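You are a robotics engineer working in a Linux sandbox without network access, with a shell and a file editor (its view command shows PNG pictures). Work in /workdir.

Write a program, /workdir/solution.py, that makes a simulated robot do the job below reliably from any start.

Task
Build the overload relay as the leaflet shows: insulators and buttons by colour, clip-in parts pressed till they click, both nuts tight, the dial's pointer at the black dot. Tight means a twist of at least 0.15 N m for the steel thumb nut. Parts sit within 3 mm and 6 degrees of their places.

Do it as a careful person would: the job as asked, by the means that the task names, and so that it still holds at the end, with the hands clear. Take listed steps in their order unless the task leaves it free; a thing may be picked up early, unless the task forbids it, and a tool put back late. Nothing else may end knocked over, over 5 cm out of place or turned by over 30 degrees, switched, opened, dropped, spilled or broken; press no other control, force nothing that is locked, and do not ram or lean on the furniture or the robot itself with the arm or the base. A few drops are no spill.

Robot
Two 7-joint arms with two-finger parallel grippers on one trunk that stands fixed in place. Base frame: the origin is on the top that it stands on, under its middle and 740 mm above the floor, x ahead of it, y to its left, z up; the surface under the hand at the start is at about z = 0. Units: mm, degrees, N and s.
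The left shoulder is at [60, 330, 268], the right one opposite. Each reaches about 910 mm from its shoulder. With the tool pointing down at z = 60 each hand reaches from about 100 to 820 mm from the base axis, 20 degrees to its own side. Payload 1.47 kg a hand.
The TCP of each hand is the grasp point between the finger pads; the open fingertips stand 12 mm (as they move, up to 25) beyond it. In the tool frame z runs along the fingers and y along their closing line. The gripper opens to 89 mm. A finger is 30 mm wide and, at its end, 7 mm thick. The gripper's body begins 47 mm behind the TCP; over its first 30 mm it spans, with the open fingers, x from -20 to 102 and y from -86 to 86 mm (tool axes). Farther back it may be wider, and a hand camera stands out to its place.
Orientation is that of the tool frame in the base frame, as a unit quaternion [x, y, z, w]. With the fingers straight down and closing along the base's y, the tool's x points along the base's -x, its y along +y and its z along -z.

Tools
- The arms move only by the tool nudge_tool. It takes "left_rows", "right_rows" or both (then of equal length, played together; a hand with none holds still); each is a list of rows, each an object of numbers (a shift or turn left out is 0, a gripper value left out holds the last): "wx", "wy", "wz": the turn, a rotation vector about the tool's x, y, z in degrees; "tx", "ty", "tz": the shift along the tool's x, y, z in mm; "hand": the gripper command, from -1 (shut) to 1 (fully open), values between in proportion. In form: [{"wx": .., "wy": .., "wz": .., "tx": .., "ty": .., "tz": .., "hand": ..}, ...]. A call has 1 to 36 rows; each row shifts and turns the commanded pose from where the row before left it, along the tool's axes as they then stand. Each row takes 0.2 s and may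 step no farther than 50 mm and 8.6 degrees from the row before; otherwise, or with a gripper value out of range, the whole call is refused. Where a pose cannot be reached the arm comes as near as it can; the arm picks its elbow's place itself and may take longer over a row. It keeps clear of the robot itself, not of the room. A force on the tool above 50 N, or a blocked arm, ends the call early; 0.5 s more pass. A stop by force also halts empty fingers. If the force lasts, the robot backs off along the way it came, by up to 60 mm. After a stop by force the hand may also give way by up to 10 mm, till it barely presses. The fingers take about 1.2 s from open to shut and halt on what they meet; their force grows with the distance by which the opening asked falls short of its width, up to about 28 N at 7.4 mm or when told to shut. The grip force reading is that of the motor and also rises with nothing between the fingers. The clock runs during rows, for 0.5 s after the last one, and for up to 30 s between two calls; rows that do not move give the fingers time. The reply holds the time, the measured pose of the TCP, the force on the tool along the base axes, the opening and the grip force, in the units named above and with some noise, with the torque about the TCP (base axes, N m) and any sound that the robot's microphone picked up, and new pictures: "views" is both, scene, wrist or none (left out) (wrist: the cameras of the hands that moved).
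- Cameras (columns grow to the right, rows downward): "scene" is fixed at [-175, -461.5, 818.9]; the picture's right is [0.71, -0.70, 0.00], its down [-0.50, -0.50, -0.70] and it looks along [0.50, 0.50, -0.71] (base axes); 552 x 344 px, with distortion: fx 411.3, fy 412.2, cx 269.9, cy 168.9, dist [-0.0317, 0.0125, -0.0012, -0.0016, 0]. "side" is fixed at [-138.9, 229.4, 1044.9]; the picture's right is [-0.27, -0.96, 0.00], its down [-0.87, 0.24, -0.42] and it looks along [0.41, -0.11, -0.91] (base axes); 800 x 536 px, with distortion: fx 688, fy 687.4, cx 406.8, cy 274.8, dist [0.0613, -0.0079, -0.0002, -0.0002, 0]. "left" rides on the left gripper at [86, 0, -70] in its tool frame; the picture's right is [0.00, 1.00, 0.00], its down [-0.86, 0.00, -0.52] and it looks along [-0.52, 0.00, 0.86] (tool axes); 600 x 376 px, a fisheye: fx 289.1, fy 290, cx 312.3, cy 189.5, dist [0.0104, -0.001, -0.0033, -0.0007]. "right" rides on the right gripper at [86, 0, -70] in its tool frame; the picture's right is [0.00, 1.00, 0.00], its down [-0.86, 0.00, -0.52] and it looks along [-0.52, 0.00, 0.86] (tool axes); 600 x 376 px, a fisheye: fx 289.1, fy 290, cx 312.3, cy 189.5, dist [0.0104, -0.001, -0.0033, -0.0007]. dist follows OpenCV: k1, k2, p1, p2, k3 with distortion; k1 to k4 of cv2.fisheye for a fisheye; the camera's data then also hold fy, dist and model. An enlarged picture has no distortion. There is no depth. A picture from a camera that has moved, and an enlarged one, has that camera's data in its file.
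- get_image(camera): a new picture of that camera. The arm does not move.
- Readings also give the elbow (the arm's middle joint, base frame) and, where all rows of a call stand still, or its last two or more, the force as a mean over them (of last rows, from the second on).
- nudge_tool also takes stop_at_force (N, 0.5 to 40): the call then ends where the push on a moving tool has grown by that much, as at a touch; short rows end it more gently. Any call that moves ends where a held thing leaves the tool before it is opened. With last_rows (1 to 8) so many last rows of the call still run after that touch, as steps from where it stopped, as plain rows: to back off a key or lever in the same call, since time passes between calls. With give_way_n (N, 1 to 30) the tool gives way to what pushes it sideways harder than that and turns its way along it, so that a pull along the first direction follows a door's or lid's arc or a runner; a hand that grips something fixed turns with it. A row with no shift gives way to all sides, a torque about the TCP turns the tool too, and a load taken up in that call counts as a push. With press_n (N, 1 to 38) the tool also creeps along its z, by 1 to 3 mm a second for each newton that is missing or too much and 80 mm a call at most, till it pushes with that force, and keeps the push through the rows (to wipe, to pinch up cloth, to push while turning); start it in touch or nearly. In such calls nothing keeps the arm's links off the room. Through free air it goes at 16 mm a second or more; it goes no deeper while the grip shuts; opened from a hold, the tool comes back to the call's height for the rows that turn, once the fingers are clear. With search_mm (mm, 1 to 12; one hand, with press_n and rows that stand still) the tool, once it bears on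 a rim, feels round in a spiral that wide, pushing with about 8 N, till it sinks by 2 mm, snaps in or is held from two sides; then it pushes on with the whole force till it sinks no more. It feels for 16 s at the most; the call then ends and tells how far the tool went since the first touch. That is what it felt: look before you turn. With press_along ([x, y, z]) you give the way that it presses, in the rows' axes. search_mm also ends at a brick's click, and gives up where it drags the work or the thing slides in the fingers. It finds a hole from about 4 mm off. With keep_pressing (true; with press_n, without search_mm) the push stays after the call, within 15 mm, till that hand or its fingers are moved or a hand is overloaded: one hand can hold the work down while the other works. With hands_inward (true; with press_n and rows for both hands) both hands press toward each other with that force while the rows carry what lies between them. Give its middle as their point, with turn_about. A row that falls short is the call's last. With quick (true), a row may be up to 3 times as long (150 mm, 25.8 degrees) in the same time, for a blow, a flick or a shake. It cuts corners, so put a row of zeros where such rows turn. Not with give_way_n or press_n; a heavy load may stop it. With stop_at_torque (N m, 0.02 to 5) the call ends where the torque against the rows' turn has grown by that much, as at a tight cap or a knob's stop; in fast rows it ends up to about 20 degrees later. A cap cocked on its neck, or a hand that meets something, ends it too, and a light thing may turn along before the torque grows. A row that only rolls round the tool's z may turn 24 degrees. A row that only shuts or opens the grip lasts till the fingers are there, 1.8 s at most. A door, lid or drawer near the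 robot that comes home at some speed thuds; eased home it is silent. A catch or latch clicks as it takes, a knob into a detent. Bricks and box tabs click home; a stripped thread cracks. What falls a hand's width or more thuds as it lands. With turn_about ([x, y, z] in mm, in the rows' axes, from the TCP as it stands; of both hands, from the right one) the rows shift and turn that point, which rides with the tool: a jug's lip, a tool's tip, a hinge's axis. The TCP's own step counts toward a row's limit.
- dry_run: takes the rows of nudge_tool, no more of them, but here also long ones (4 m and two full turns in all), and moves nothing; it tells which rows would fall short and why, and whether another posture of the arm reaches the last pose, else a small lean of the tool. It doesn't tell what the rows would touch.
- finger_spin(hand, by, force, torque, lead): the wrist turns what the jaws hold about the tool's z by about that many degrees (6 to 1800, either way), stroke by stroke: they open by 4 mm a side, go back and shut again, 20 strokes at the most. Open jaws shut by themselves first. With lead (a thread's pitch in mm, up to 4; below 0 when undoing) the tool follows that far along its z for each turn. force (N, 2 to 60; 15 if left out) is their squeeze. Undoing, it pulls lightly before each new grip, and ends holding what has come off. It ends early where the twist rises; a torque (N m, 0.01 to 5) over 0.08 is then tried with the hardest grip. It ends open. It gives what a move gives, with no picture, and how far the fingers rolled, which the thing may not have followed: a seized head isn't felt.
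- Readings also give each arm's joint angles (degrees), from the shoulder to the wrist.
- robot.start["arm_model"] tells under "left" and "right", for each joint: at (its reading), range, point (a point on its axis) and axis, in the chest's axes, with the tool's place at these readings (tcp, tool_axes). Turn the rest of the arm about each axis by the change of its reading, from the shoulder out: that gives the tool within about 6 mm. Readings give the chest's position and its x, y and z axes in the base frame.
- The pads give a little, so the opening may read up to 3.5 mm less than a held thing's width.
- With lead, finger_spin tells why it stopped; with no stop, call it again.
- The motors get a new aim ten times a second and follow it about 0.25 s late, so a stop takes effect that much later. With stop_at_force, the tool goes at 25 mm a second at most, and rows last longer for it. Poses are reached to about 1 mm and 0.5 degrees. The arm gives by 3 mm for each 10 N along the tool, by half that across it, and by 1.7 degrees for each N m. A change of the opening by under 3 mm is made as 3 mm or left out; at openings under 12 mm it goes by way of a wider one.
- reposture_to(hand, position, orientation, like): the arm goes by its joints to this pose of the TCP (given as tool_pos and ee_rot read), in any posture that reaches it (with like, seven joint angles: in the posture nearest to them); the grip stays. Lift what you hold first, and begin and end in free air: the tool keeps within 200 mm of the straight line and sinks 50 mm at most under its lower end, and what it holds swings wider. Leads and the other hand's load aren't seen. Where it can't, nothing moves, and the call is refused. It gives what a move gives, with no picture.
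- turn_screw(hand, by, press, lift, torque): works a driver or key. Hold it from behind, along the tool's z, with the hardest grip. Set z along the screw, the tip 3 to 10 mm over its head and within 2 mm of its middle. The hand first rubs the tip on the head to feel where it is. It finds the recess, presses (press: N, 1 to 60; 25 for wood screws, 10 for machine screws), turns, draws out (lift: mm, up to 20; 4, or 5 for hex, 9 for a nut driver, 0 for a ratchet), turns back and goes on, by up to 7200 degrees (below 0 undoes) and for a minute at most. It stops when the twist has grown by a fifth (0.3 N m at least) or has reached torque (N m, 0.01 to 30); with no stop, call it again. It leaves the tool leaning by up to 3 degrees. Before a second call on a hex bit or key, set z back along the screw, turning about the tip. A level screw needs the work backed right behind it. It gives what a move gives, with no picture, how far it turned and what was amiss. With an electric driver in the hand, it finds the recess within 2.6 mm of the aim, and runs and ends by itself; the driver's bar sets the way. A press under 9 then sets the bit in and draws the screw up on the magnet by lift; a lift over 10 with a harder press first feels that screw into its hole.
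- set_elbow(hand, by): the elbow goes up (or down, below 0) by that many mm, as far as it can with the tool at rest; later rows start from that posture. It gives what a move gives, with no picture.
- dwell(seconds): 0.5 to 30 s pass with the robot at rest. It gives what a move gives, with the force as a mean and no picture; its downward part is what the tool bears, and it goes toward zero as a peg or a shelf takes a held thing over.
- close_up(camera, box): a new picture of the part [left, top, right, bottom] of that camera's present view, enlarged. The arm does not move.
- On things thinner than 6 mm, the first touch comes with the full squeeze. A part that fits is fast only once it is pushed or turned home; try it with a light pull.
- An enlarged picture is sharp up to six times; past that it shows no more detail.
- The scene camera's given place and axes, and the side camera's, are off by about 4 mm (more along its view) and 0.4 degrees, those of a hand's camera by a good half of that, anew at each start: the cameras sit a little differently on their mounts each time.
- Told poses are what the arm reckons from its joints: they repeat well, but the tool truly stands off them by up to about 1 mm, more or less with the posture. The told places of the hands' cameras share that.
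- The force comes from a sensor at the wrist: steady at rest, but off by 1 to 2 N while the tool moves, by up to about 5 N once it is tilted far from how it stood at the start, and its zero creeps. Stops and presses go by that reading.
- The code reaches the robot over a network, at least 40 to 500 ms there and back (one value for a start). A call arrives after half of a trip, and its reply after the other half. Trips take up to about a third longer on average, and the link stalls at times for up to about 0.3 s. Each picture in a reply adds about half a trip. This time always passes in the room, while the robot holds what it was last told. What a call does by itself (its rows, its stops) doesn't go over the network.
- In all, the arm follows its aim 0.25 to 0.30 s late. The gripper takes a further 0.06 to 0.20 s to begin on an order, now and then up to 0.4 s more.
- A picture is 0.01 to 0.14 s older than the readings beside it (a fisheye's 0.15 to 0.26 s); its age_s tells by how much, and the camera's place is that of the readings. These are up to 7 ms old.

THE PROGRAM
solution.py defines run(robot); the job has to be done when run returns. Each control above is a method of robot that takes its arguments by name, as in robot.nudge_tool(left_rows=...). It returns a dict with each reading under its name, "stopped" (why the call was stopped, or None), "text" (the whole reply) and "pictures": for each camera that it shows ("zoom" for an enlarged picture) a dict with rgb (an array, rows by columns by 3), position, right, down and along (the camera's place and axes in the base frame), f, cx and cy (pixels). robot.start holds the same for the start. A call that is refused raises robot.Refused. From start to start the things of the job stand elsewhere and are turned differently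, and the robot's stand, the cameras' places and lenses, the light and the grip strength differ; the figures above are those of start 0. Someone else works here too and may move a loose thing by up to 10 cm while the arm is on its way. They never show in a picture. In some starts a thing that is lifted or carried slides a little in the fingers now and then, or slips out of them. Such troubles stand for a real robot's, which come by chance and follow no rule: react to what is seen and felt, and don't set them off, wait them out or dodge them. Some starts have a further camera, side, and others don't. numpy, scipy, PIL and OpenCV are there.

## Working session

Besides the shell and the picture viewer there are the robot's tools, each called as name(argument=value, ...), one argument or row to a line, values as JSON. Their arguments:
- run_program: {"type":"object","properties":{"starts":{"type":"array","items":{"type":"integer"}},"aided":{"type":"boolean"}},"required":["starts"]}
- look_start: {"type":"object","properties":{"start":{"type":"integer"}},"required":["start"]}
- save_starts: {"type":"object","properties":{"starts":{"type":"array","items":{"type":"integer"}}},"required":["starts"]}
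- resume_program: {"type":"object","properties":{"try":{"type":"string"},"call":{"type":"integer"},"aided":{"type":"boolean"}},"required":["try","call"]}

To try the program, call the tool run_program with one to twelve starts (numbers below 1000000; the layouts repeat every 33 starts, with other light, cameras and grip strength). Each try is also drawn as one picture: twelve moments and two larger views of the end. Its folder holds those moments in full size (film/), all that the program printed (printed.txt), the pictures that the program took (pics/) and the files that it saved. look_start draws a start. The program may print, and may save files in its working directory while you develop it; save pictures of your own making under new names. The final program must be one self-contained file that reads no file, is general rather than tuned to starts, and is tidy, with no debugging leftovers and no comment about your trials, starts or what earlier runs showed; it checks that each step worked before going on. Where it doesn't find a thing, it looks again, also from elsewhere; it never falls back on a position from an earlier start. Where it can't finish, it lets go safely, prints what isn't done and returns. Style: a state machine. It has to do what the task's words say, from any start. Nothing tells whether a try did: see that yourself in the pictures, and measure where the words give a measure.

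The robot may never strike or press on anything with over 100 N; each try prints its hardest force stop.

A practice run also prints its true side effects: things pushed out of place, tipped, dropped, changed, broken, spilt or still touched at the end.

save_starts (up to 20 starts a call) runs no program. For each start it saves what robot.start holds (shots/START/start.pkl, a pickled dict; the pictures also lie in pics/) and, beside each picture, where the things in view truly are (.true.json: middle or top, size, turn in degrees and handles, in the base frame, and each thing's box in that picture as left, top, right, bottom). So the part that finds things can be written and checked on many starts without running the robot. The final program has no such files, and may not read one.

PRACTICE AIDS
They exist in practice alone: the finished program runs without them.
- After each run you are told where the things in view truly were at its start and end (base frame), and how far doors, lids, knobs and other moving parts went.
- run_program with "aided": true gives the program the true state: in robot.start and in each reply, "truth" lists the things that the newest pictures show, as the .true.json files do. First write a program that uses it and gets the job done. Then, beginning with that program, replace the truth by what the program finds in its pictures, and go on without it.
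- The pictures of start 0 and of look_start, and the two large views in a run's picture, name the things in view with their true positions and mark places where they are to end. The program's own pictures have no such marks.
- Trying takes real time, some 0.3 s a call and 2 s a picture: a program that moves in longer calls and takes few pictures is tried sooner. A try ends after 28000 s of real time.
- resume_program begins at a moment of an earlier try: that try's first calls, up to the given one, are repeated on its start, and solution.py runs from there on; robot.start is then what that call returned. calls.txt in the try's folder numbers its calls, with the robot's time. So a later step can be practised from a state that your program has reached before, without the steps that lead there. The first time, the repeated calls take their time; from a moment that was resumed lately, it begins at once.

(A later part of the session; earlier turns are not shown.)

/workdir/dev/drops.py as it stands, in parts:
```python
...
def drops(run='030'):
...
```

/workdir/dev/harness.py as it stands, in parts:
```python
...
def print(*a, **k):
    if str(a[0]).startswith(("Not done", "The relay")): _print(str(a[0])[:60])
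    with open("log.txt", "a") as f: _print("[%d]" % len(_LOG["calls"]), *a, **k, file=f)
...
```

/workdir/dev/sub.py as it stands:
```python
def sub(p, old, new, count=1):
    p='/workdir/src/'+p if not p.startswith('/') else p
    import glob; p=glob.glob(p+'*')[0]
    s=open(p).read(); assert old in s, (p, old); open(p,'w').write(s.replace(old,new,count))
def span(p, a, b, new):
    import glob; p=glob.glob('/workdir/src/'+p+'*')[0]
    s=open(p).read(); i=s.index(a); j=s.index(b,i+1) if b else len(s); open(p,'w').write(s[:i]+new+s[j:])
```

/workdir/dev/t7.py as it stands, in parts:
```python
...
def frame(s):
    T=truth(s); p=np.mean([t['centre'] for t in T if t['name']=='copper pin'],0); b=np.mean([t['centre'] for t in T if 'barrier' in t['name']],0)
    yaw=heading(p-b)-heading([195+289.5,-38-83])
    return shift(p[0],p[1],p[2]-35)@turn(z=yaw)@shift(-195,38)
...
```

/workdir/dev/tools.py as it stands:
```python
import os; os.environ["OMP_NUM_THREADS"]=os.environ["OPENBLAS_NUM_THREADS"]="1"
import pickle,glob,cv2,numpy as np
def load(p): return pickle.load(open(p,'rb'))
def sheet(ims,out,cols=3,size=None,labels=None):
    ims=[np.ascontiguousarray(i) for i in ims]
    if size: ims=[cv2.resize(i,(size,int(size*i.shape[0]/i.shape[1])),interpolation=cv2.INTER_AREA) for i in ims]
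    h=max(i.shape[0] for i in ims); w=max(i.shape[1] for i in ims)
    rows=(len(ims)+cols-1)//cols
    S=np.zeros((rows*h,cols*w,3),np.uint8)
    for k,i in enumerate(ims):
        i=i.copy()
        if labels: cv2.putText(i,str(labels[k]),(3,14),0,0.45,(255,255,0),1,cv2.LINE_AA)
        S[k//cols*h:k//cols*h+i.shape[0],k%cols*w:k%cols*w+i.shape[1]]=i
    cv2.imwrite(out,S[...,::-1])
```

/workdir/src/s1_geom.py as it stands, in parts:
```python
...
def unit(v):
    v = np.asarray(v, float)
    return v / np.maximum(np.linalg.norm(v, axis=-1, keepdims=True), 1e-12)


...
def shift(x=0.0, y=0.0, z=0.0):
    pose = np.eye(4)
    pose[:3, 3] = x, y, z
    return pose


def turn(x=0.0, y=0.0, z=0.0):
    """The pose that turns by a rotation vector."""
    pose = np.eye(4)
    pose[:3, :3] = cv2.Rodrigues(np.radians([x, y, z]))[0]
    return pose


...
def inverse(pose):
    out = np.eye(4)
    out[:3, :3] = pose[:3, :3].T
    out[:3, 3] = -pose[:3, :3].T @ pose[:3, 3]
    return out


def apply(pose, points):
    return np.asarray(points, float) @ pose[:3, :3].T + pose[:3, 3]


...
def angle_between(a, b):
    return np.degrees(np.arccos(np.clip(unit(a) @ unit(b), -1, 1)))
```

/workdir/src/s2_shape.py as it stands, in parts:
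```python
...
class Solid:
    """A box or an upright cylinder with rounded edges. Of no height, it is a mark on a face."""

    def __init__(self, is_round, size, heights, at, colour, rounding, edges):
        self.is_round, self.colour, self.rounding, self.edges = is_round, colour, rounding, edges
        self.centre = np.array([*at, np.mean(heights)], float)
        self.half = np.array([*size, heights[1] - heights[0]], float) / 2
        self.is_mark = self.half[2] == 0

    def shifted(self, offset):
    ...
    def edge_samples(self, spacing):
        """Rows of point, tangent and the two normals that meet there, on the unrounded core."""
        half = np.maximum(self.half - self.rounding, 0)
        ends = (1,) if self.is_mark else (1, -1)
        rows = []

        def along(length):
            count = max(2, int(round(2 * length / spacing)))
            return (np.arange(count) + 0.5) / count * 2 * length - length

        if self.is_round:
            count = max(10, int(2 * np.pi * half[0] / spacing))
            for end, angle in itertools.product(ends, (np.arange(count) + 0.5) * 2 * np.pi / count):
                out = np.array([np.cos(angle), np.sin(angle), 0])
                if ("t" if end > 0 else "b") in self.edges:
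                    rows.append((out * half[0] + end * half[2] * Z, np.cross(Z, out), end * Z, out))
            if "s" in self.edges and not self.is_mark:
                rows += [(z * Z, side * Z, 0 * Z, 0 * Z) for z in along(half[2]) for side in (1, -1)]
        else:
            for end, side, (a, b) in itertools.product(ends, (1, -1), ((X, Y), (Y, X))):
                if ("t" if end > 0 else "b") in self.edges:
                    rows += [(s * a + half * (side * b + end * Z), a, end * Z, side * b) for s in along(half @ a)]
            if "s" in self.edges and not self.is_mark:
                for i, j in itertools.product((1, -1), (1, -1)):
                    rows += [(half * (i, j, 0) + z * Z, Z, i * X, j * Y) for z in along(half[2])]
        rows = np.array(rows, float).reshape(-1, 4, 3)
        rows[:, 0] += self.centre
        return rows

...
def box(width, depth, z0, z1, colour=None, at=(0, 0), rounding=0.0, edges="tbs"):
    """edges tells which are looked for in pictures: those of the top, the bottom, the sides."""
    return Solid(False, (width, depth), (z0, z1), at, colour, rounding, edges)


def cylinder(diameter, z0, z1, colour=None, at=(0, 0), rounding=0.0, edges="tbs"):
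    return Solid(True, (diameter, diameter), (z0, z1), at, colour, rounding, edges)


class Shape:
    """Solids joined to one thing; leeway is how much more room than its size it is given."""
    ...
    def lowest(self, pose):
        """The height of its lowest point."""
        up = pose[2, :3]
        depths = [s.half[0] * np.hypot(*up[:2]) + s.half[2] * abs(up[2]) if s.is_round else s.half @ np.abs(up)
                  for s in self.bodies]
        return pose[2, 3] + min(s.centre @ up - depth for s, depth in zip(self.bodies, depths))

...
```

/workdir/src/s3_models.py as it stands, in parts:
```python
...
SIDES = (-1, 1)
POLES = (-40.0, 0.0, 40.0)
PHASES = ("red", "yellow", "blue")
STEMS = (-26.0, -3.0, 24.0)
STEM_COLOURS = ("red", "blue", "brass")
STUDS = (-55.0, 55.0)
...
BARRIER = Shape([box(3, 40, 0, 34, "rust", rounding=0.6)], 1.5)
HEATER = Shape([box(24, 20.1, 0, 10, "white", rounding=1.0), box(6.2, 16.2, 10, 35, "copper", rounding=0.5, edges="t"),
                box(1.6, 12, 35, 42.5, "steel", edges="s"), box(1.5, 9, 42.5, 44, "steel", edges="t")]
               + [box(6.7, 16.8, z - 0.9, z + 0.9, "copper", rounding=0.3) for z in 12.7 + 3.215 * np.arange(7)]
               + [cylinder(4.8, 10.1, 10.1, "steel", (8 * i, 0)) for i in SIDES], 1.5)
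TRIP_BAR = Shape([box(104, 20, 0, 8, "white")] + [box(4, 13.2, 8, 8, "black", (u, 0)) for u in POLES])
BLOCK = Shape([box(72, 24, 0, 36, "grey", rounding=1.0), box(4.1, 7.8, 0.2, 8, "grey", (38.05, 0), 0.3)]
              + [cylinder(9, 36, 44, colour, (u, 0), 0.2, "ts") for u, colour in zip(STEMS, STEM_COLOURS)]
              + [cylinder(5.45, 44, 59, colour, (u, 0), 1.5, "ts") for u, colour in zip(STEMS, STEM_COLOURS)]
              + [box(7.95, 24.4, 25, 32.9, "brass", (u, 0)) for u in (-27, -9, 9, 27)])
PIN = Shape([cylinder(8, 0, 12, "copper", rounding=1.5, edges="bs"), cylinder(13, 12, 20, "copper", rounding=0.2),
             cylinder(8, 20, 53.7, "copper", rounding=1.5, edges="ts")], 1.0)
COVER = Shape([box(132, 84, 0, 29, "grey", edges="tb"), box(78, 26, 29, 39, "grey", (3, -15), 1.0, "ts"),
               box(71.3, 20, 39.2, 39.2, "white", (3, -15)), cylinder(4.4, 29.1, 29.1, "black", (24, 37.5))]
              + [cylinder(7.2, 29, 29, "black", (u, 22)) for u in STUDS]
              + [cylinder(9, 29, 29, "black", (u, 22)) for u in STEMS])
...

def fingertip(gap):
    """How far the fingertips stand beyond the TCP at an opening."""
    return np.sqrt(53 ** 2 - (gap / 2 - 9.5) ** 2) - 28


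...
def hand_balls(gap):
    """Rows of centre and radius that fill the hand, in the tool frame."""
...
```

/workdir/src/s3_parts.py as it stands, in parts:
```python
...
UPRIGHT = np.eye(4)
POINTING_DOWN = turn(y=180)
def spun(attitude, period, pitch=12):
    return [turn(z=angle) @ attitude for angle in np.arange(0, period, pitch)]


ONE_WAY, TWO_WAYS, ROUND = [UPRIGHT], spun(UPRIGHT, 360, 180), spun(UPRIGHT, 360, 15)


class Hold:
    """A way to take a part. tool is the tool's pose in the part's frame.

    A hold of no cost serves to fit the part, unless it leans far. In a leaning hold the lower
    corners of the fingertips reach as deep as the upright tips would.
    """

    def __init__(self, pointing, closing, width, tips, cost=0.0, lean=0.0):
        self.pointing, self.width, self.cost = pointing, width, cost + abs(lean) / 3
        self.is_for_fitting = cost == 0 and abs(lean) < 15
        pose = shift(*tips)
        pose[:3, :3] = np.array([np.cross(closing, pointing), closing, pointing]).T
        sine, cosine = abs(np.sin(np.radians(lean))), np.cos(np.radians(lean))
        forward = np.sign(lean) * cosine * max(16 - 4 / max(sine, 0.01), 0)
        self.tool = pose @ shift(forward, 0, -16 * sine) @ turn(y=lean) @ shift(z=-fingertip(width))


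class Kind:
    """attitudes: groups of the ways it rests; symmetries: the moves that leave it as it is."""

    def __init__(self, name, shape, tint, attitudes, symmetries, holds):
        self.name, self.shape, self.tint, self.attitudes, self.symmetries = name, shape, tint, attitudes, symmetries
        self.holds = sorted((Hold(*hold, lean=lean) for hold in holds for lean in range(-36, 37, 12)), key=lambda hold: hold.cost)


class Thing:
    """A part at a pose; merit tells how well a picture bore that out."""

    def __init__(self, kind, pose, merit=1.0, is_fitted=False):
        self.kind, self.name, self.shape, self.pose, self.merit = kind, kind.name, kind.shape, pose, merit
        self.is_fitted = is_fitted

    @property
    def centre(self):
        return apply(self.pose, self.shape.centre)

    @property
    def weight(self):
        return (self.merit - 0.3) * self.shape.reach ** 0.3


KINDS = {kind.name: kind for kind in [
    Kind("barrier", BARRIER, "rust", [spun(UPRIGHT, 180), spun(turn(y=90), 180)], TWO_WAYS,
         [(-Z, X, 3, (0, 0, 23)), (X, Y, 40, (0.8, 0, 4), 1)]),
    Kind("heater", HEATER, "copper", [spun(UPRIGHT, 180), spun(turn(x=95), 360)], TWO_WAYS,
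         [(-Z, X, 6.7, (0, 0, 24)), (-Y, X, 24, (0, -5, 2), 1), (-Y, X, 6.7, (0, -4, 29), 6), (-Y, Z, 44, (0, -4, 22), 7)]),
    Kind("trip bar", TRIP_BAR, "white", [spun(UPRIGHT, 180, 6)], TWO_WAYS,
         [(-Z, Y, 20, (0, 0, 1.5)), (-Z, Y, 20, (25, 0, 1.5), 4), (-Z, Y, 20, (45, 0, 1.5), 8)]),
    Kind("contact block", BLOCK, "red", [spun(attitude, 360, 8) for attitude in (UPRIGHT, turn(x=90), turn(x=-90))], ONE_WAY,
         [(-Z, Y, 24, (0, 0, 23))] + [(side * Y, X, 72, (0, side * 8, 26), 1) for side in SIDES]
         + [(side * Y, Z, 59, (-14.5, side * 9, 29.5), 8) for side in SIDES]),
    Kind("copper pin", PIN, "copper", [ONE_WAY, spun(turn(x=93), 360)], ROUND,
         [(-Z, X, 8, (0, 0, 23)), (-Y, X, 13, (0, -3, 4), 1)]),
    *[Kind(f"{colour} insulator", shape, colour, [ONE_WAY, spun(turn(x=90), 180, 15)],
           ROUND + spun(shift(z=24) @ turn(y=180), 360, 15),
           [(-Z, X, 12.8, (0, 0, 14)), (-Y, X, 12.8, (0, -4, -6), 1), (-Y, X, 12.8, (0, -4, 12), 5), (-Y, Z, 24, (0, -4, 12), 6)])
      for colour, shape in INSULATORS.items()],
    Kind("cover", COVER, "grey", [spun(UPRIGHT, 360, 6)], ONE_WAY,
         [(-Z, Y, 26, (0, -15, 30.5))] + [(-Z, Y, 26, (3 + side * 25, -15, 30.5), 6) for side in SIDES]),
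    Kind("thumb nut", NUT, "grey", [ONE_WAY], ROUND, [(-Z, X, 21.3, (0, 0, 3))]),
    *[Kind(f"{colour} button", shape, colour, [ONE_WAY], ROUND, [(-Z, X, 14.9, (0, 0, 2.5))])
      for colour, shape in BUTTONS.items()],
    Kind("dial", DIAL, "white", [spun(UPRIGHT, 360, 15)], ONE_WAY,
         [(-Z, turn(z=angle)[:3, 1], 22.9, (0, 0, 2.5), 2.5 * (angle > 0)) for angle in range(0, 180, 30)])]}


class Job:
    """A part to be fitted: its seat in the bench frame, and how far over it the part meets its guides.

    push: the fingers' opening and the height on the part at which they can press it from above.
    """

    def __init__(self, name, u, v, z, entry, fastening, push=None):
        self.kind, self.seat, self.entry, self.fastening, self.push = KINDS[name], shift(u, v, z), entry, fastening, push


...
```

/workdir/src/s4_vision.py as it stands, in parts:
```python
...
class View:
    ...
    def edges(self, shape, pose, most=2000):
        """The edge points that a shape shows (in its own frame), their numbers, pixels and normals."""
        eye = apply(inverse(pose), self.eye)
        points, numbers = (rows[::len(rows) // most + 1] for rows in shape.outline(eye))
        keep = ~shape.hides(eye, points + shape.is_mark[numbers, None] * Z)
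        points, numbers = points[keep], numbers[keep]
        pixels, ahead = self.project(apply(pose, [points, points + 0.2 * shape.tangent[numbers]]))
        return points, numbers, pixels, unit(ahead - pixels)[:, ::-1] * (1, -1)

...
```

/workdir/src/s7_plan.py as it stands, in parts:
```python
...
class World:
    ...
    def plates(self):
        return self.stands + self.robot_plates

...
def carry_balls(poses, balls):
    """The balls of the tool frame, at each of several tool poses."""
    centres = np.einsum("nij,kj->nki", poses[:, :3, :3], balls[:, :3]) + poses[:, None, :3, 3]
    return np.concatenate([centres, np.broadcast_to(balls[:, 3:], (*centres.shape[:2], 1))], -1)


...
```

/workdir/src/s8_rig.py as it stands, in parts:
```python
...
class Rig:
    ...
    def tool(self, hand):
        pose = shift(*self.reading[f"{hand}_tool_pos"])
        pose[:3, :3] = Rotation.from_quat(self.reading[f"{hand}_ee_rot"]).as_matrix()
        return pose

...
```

View /tmp/a.png

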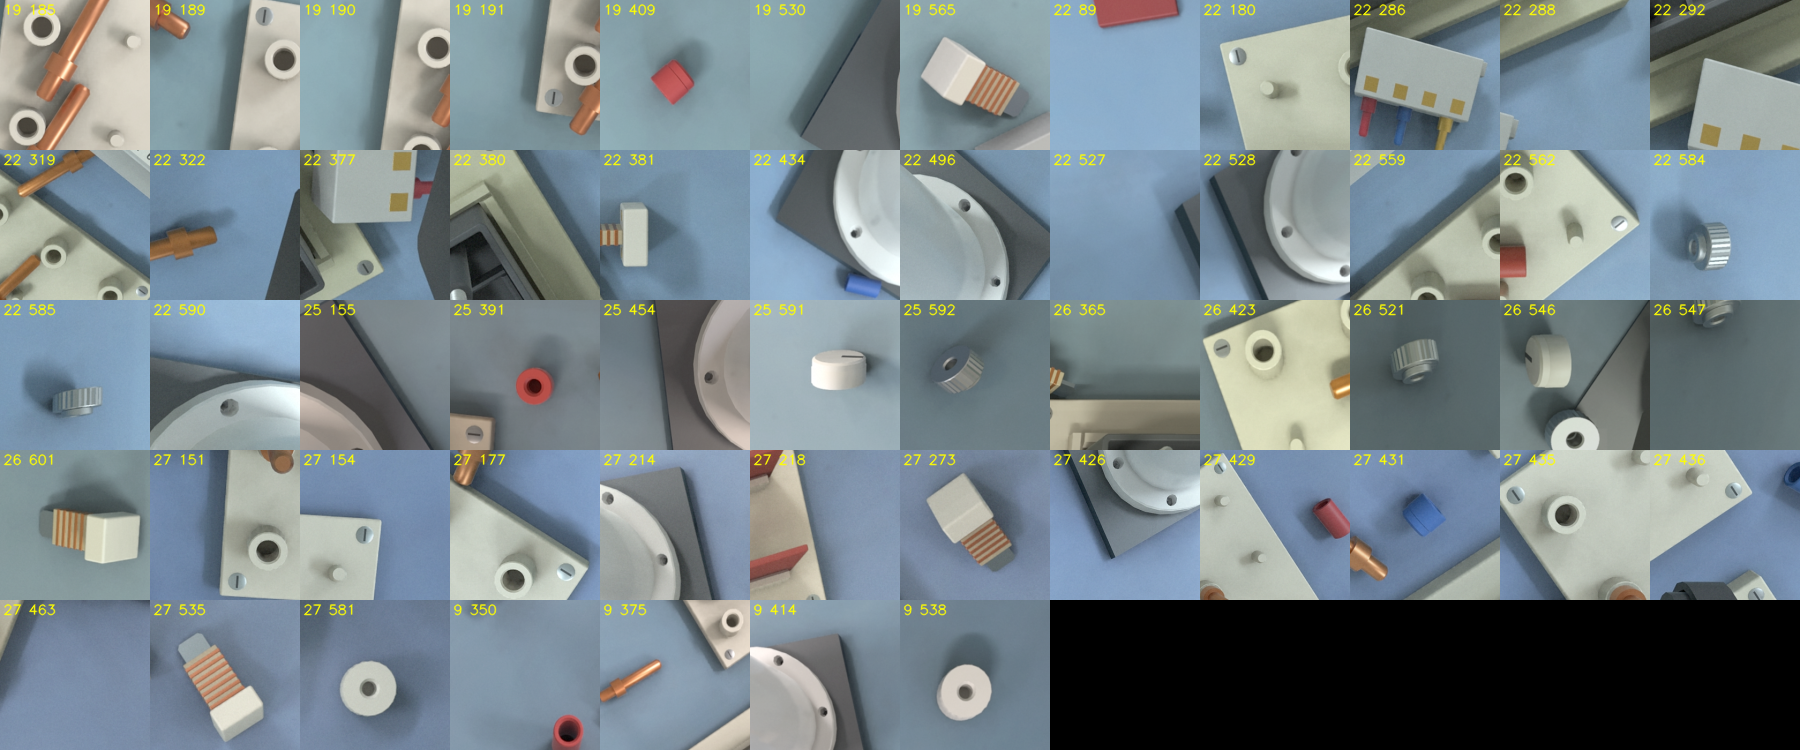

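```bash
cd /workdir
PYTHONPATH=dev python - <<'E'
from sub import *
sub('s2','''    """A box or an upright cylinder with rounded edges. Of no height, it is a mark on a face."""''','''    """A box or an upright cylinder with rounded edges. Of no height, it is a mark on a top or bottom face."""''')
sub('s2','''        ends = (1,) if self.is_mark else (1, -1)''','''        ends = (1,) if self.is_mark and "t" in self.edges else (1, -1)''')
sub('s4','points + shape.is_mark[numbers, None] * Z)','points + shape.is_mark[numbers, None] * shape.first[numbers])')
span('s3_m','TRIP_BAR =','BLOCK =','''TRIP_BAR = Shape([box(104, 20, 0, 8, "white")] + [box(4, 13.2, 8, 8, "hole", (u, 0)) for u in POLES]
                 + [box(4, 13.2, 0, 0, "hole", (u, 0), edges="b") for u in POLES])
''')
span('s3_m','              + [cylinder(7.2, 29, 29','def fingertip','''              + [cylinder(7.2, 29, 29, "hole", (u, 22)) for u in STUDS]
              + [cylinder(9, 29, 29, "hole", (u, 22)) for u in STEMS])
NUT = Shape([cylinder(21.3, 2.7, 12, "steel"), cylinder(12, 0, 2.7, "steel", edges="bs"), cylinder(6.6, 11.3, 11.3),
             cylinder(21, 12.01, 12.01, "grey", edges=""), cylinder(6.6, 12.04, 12.04, "hole", edges=""),
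             cylinder(21, 2.69, 2.69, "grey", edges=""), cylinder(6.6, 0, 0, "hole", edges="b")], 1.0)
INSULATORS = {colour: Shape([cylinder(12.6, 0, 24, colour, rounding=0.4), cylinder(8.4, 23.1, 23.1),
                             cylinder(8.5, 24.01, 24.01, "hole", edges="")], 1.0) for colour in PHASES}
STEM_HOLE = [cylinder(6, 0.9, 0.9, edges="b"), cylinder(6, 0, 0, "hole", edges="")]
BUTTONS = {colour: Shape([cylinder(14.8, 0, 8, colour, edges="bs"), cylinder(14.3, 8, 11.7, colour, edges="ts"),
                          cylinder(12.5, 11.7, 13, colour, edges="t")] + STEM_HOLE, 1.0) for colour in STEM_COLOURS[:2]}
DIAL = Shape([cylinder(23.1, 0, 9, "white", edges="bs"), cylinder(22.6, 9, 11, "white", edges="t"),
              cylinder(20.6, 11, 12, "white", edges="t"), box(2, 9.2, 12.2, 12.2, "black", (0, 5.6))] + STEM_HOLE, 1.0)


''')
E
python - <<'E'
s=open('/workdir/src/s3_parts.py').read()
a=s.index('ONE_WAY, TWO_WAYS'); b=s.index('class Thing:'); c=s.index('KINDS = {'); d=s.index('class Job:')
new1='''ONE_WAY, TWO_WAYS, ROUND = [UPRIGHT], spun(UPRIGHT, 360, 180), spun(UPRIGHT, 360, 15)
ON_RIM_OR_TOP = [spun(turn(x=90), 360, 15), [turn(x=180)]]


def either_way_up(symmetries, height):
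    return symmetries + [symmetry @ shift(z=height) @ turn(y=180) for symmetry in symmetries]


class Use(enum.Enum):
    """What a hold serves for: to fit the part, to pass it to the other hand, to tip it over or to move it."""

    FIT, PASS, TIP, MOVE = range(4)


class Hold:
    """A way to take a part. tool is the tool's pose in the part's frame.

    In a leaning hold the lower corners of the fingertips reach as deep as the upright tips would.
    """

    def __init__(self, use, pointing, closing, width, tips, cost=0.0, rolls=TWO_WAYS, lean=0.0):
        self.use = Use.MOVE if use is Use.FIT and abs(lean) > 15 else use
        self.pointing, self.width, self.cost, self.rolls = pointing, width, cost + abs(lean) / 3, rolls
        pose = shift(*tips)
        pose[:3, :3] = np.array([np.cross(closing, pointing), closing, pointing]).T
        sine, cosine = abs(np.sin(np.radians(lean))), np.cos(np.radians(lean))
        forward = np.sign(lean) * cosine * max(16 - 4 / max(sine, 0.01), 0)
        self.tool = pose @ shift(forward, 0, -16 * sine) @ turn(y=lean) @ shift(z=-fingertip(width))


def leaning(*hold):
    return [Hold(*hold, lean=lean) for lean in range(-36, 37, 12)]


def tipping_holds(width, height):
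    """Holds on a squat round part that lies on its rim or its top; it turns upright as the camera is raised."""
    return [Hold(Use.TIP, -Y, -X, width, (0, -3, 16), 0, ONE_WAY),
            Hold(Use.TIP, Z, X, width, (0, width / 2 - 14, height - 0.8), -4, ONE_WAY, lean=-14)]


def moving_holds(shape):
    """Holds along the axes of a part, down to those with no more than an edge of the pads on it."""
    holds = []
    for (axis, closing, across), side in itertools.product(itertools.permutations((X, Y, Z)), SIDES):
        flats = {solid: (solid.half * (Z if solid.is_round and not closing @ Z else 1)) for solid in shape.bodies}
        low = min((solid.centre - flat) @ across for solid, flat in flats.items()) - 12.5
        high = max((solid.centre + flat) @ across for solid, flat in flats.items()) + 12.5
        for middle in np.linspace(low, high, 2 * int((high - low) / 22) + 3):
            between_pads = [solid for solid in flats if abs(solid.centre @ across - middle) < solid.half @ across + 17.5]
            solid = max(between_pads, key=lambda solid: solid.half @ closing)
            aside, width = middle - solid.centre @ across, 2 * solid.half @ closing
            depth = min(solid.half @ axis - 0.7, 8 - flats[solid] @ axis, 2.5)
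            if abs(aside) < flats[solid] @ across + 13 and width < 80:
                tips, cost = solid.centre + aside * across + side * depth * axis, 6 + abs(middle - shape.centre @ across) / 8
                leans = (0, -24, 24) if abs(aside) < flats[solid] @ across + 1 else (0,)
                holds += [Hold(Use.MOVE, side * axis, closing, width, tips, cost, lean=lean) for lean in leans]
    return holds


class Kind:
    """laid, fallen: groups of the ways it rests when laid out, and of those only after a fall.

    symmetries: the moves that leave it as it is; likenesses: those that leave its outer form.
    """

    def __init__(self, name, shape, tint, laid, fallen, symmetries, holds, likenesses=None):
        self.name, self.shape, self.tint, self.laid, self.attitudes = name, shape, tint, laid, laid + fallen
        self.symmetries, self.likenesses = symmetries, likenesses or symmetries
        self.holds = sorted(holds + moving_holds(shape), key=lambda hold: hold.cost)

    def levelled(self, pose):
        """A pose, turned about the part's middle into the nearest attitude in which it rests."""
        ups = np.array([(group[0] @ likeness)[2, :3] for group in self.attitudes for likeness in self.likenesses])
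        up = pose[:3, :3] @ ups[np.argmax(ups @ pose[2, :3])]
        pivot = shift(*apply(pose, self.shape.centre))
        return pivot @ turn(*unit(np.cross(up, Z)) * angle_between(up, Z)) @ inverse(pivot) @ pose


'''
new2='''KINDS = {kind.name: kind for kind in [
    Kind("barrier", BARRIER, "rust", [spun(UPRIGHT, 180), spun(turn(y=90), 180)], [], either_way_up(TWO_WAYS, 34),
         leaning(Use.FIT, -Z, X, 3, (0, 0, 23)) + leaning(Use.PASS, X, Y, 40, (0.8, 0, 4), 1)
         + leaning(Use.PASS, -Y, X, 3, (0, 9, 3), 1)),
    Kind("heater", HEATER, "copper", [spun(UPRIGHT, 180), spun(turn(x=95), 360)], [spun(turn(y=108), 360)], TWO_WAYS,
         leaning(Use.FIT, -Z, X, 6.7, (0, 0, 24)) + leaning(Use.PASS, -Y, X, 24, (0, -5, 2), 1)
         + leaning(Use.PASS, -X, Y, 20.1, (-5, 0, 2), 1)),
    Kind("trip bar", TRIP_BAR, "white", [spun(UPRIGHT, 180, 6)], [spun(turn(x=90), 180, 6)], either_way_up(TWO_WAYS, 8),
         leaning(Use.FIT, -Z, Y, 20, (0, 0, 1.5)) + leaning(Use.PASS, -Y, Z, 8, (38, -5, 4), 1)),
    Kind("contact block", BLOCK, "red", [spun(attitude, 360, 8) for attitude in (UPRIGHT, turn(x=90), turn(x=-90))],
         [spun(turn(y=-90), 360, 8)], ONE_WAY,
         leaning(Use.FIT, -Z, Y, 24, (0, 0, 23)) + leaning(Use.PASS, -X, Y, 24, (18, 0, 2), 1)
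         + leaning(Use.PASS, -Y, X, 72, (0, -8, 26), 1, ONE_WAY) + leaning(Use.PASS, Y, -X, 72, (0, 8, 26), 1, ONE_WAY)),
    Kind("copper pin", PIN, "copper", [ONE_WAY, spun(turn(x=93), 360)], [], ROUND,
         leaning(Use.FIT, -Z, X, 8, (0, 0, 23)) + leaning(Use.PASS, -Y, X, 13, (0, -3, 4), 1)),
    *[Kind(f"{colour} insulator", shape, colour, [ONE_WAY, spun(turn(x=90), 180, 15)], [], either_way_up(ROUND, 24),
           leaning(Use.FIT, -Z, X, 12.8, (0, 0, 14)) + leaning(Use.PASS, -Y, X, 12.8, (0, -4, -6), 1))
      for colour, shape in INSULATORS.items()],
    Kind("cover", COVER, "grey", [spun(UPRIGHT, 360, 6)], [], ONE_WAY, leaning(Use.FIT, -Z, Y, 26, (0, -15, 30.5))),
    Kind("thumb nut", NUT, "grey", [ONE_WAY], ON_RIM_OR_TOP, ROUND,
         leaning(Use.FIT, -Z, X, 21.3, (0, 0, 3)) + tipping_holds(21.3, 12)),
    *[Kind(f"{colour} button", shape, colour, [ONE_WAY], ON_RIM_OR_TOP, ROUND,
           leaning(Use.FIT, -Z, X, 14.9, (0, 0, 2.5)) + tipping_holds(14.9, 13)) for colour, shape in BUTTONS.items()],
    Kind("dial", DIAL, "white", [ROUND], ON_RIM_OR_TOP, ONE_WAY,
         leaning(Use.FIT, -Z, Y, 22.9, (0, 0, 2.5)) + tipping_holds(22.9, 12), likenesses=ROUND)]}


'''
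open('/workdir/src/s3_parts.py','w').write(s[:a]+new1+s[b:c]+new2+s[d:])
E
cd dev; python - <<'E'
import time; t=time.time()
from vt import *
print(time.time()-t)
for k in KINDS.values(): print(k.name,len(k.holds),sorted({round(float(h.width),1) for h in k.holds}))
for h in KINDS['contact block'].holds[:6]: print(h.use,h.width,h.tool[:3,0])
for n in ('thumb nut','red button','dial'):
  k=KINDS[n]
  for h in k.holds:
    if h.use is Use.TIP:
        tip=fingertip(h.width); cs=apply(h.tool,[(-16,0,tip),(16,0,tip)])
        T=POINTING_DOWN@turn(y=60); P=T@inverse(h.tool)
        print(n,h.cost,'A,B',cs.round(1).tolist(),'camera up',T[2,0].round(2),'part up',P[2,:3].round(2),'cornerA over lowest',(apply(T,(-16,0,tip))[2]-k.shape.lowest(P)).round(1), 'balls',((lambda b:(b[:,2]-b[:,3]-0.12*(b[:,3]-3)).min())(carry_balls(T[None],hand_balls(h.width+8))[0])-k.shape.lowest(P)).round(1))
E
```

```text
0.6529724597930908
barrier 153 [3.0, 34.0, 40.0]
heater 137 [6.7, 10.0, 20.1, 24.0, 25.0]
trip bar 178 [8.0, 20.0]
contact block 190 [5.5, 24.0, 24.4, 36.0, 72.0]
copper pin 106 [8.0, 13.0, 33.7]
red insulator 122 [12.6, 12.8, 24.0]
yellow insulator 122 [12.6, 12.8, 24.0]
blue insulator 122 [12.6, 12.8, 24.0]
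cover 147 [26.0, 29.0, 78.0]
thumb nut 113 [9.3, 21.3]
red button 89 [8.0, 14.8, 14.9]
blue button 89 [8.0, 14.8, 14.9]
dial 113 [9.0, 22.9, 23.1]
Use.FIT 24 [-1.  0.  0.]
Use.PASS 24 [0. 0. 1.]
Use.PASS 72 [ 0.  0. -1.]
Use.PASS 72 [ 0.  0. -1.]
Use.FIT 24 [-0.9781476   0.         -0.20791169]
Use.FIT 24 [-0.9781476   0.          0.20791169]
thumb nut 0.0 A,B [[0.0, -3.0, 0.0], [0.0, -3.0, 32.0]] camera up 0.87 part up [0.   0.5  0.87] cornerA over lowest 1.5 balls 2.7
thumb nut 0.666666666666667 A,B [[0.0, 12.2, 3.5], [0.0, -18.9, 11.2]] camera up 0.87 part up [ 0.   -0.96 -0.28] cornerA over lowest 0.9 balls 2.1
red button 0.0 A,B [[0.0, -3.0, 0.0], [0.0, -3.0, 32.0]] camera up 0.87 part up [0.   0.5  0.87] cornerA over lowest 2.2 balls 3.3
red button 0.666666666666667 A,B [[0.0, 9.0, 4.5], [0.0, -22.1, 12.2]] camera up 0.87 part up [ 0.   -0.96 -0.28] cornerA over lowest 0.2 balls 1.3
dial 0.0 A,B [[0.0, -3.0, 0.0], [0.0, -3.0, 32.0]] camera up 0.87 part up [0.   0.5  0.87] cornerA over lowest 4.3 balls 5.5
dial 0.666666666666667 A,B [[0.0, 13.0, 3.5], [0.0, -18.1, 11.2]] camera up 0.87 part up [ 0.   -0.96 -0.28] cornerA over lowest 0.5 balls 1.7
```

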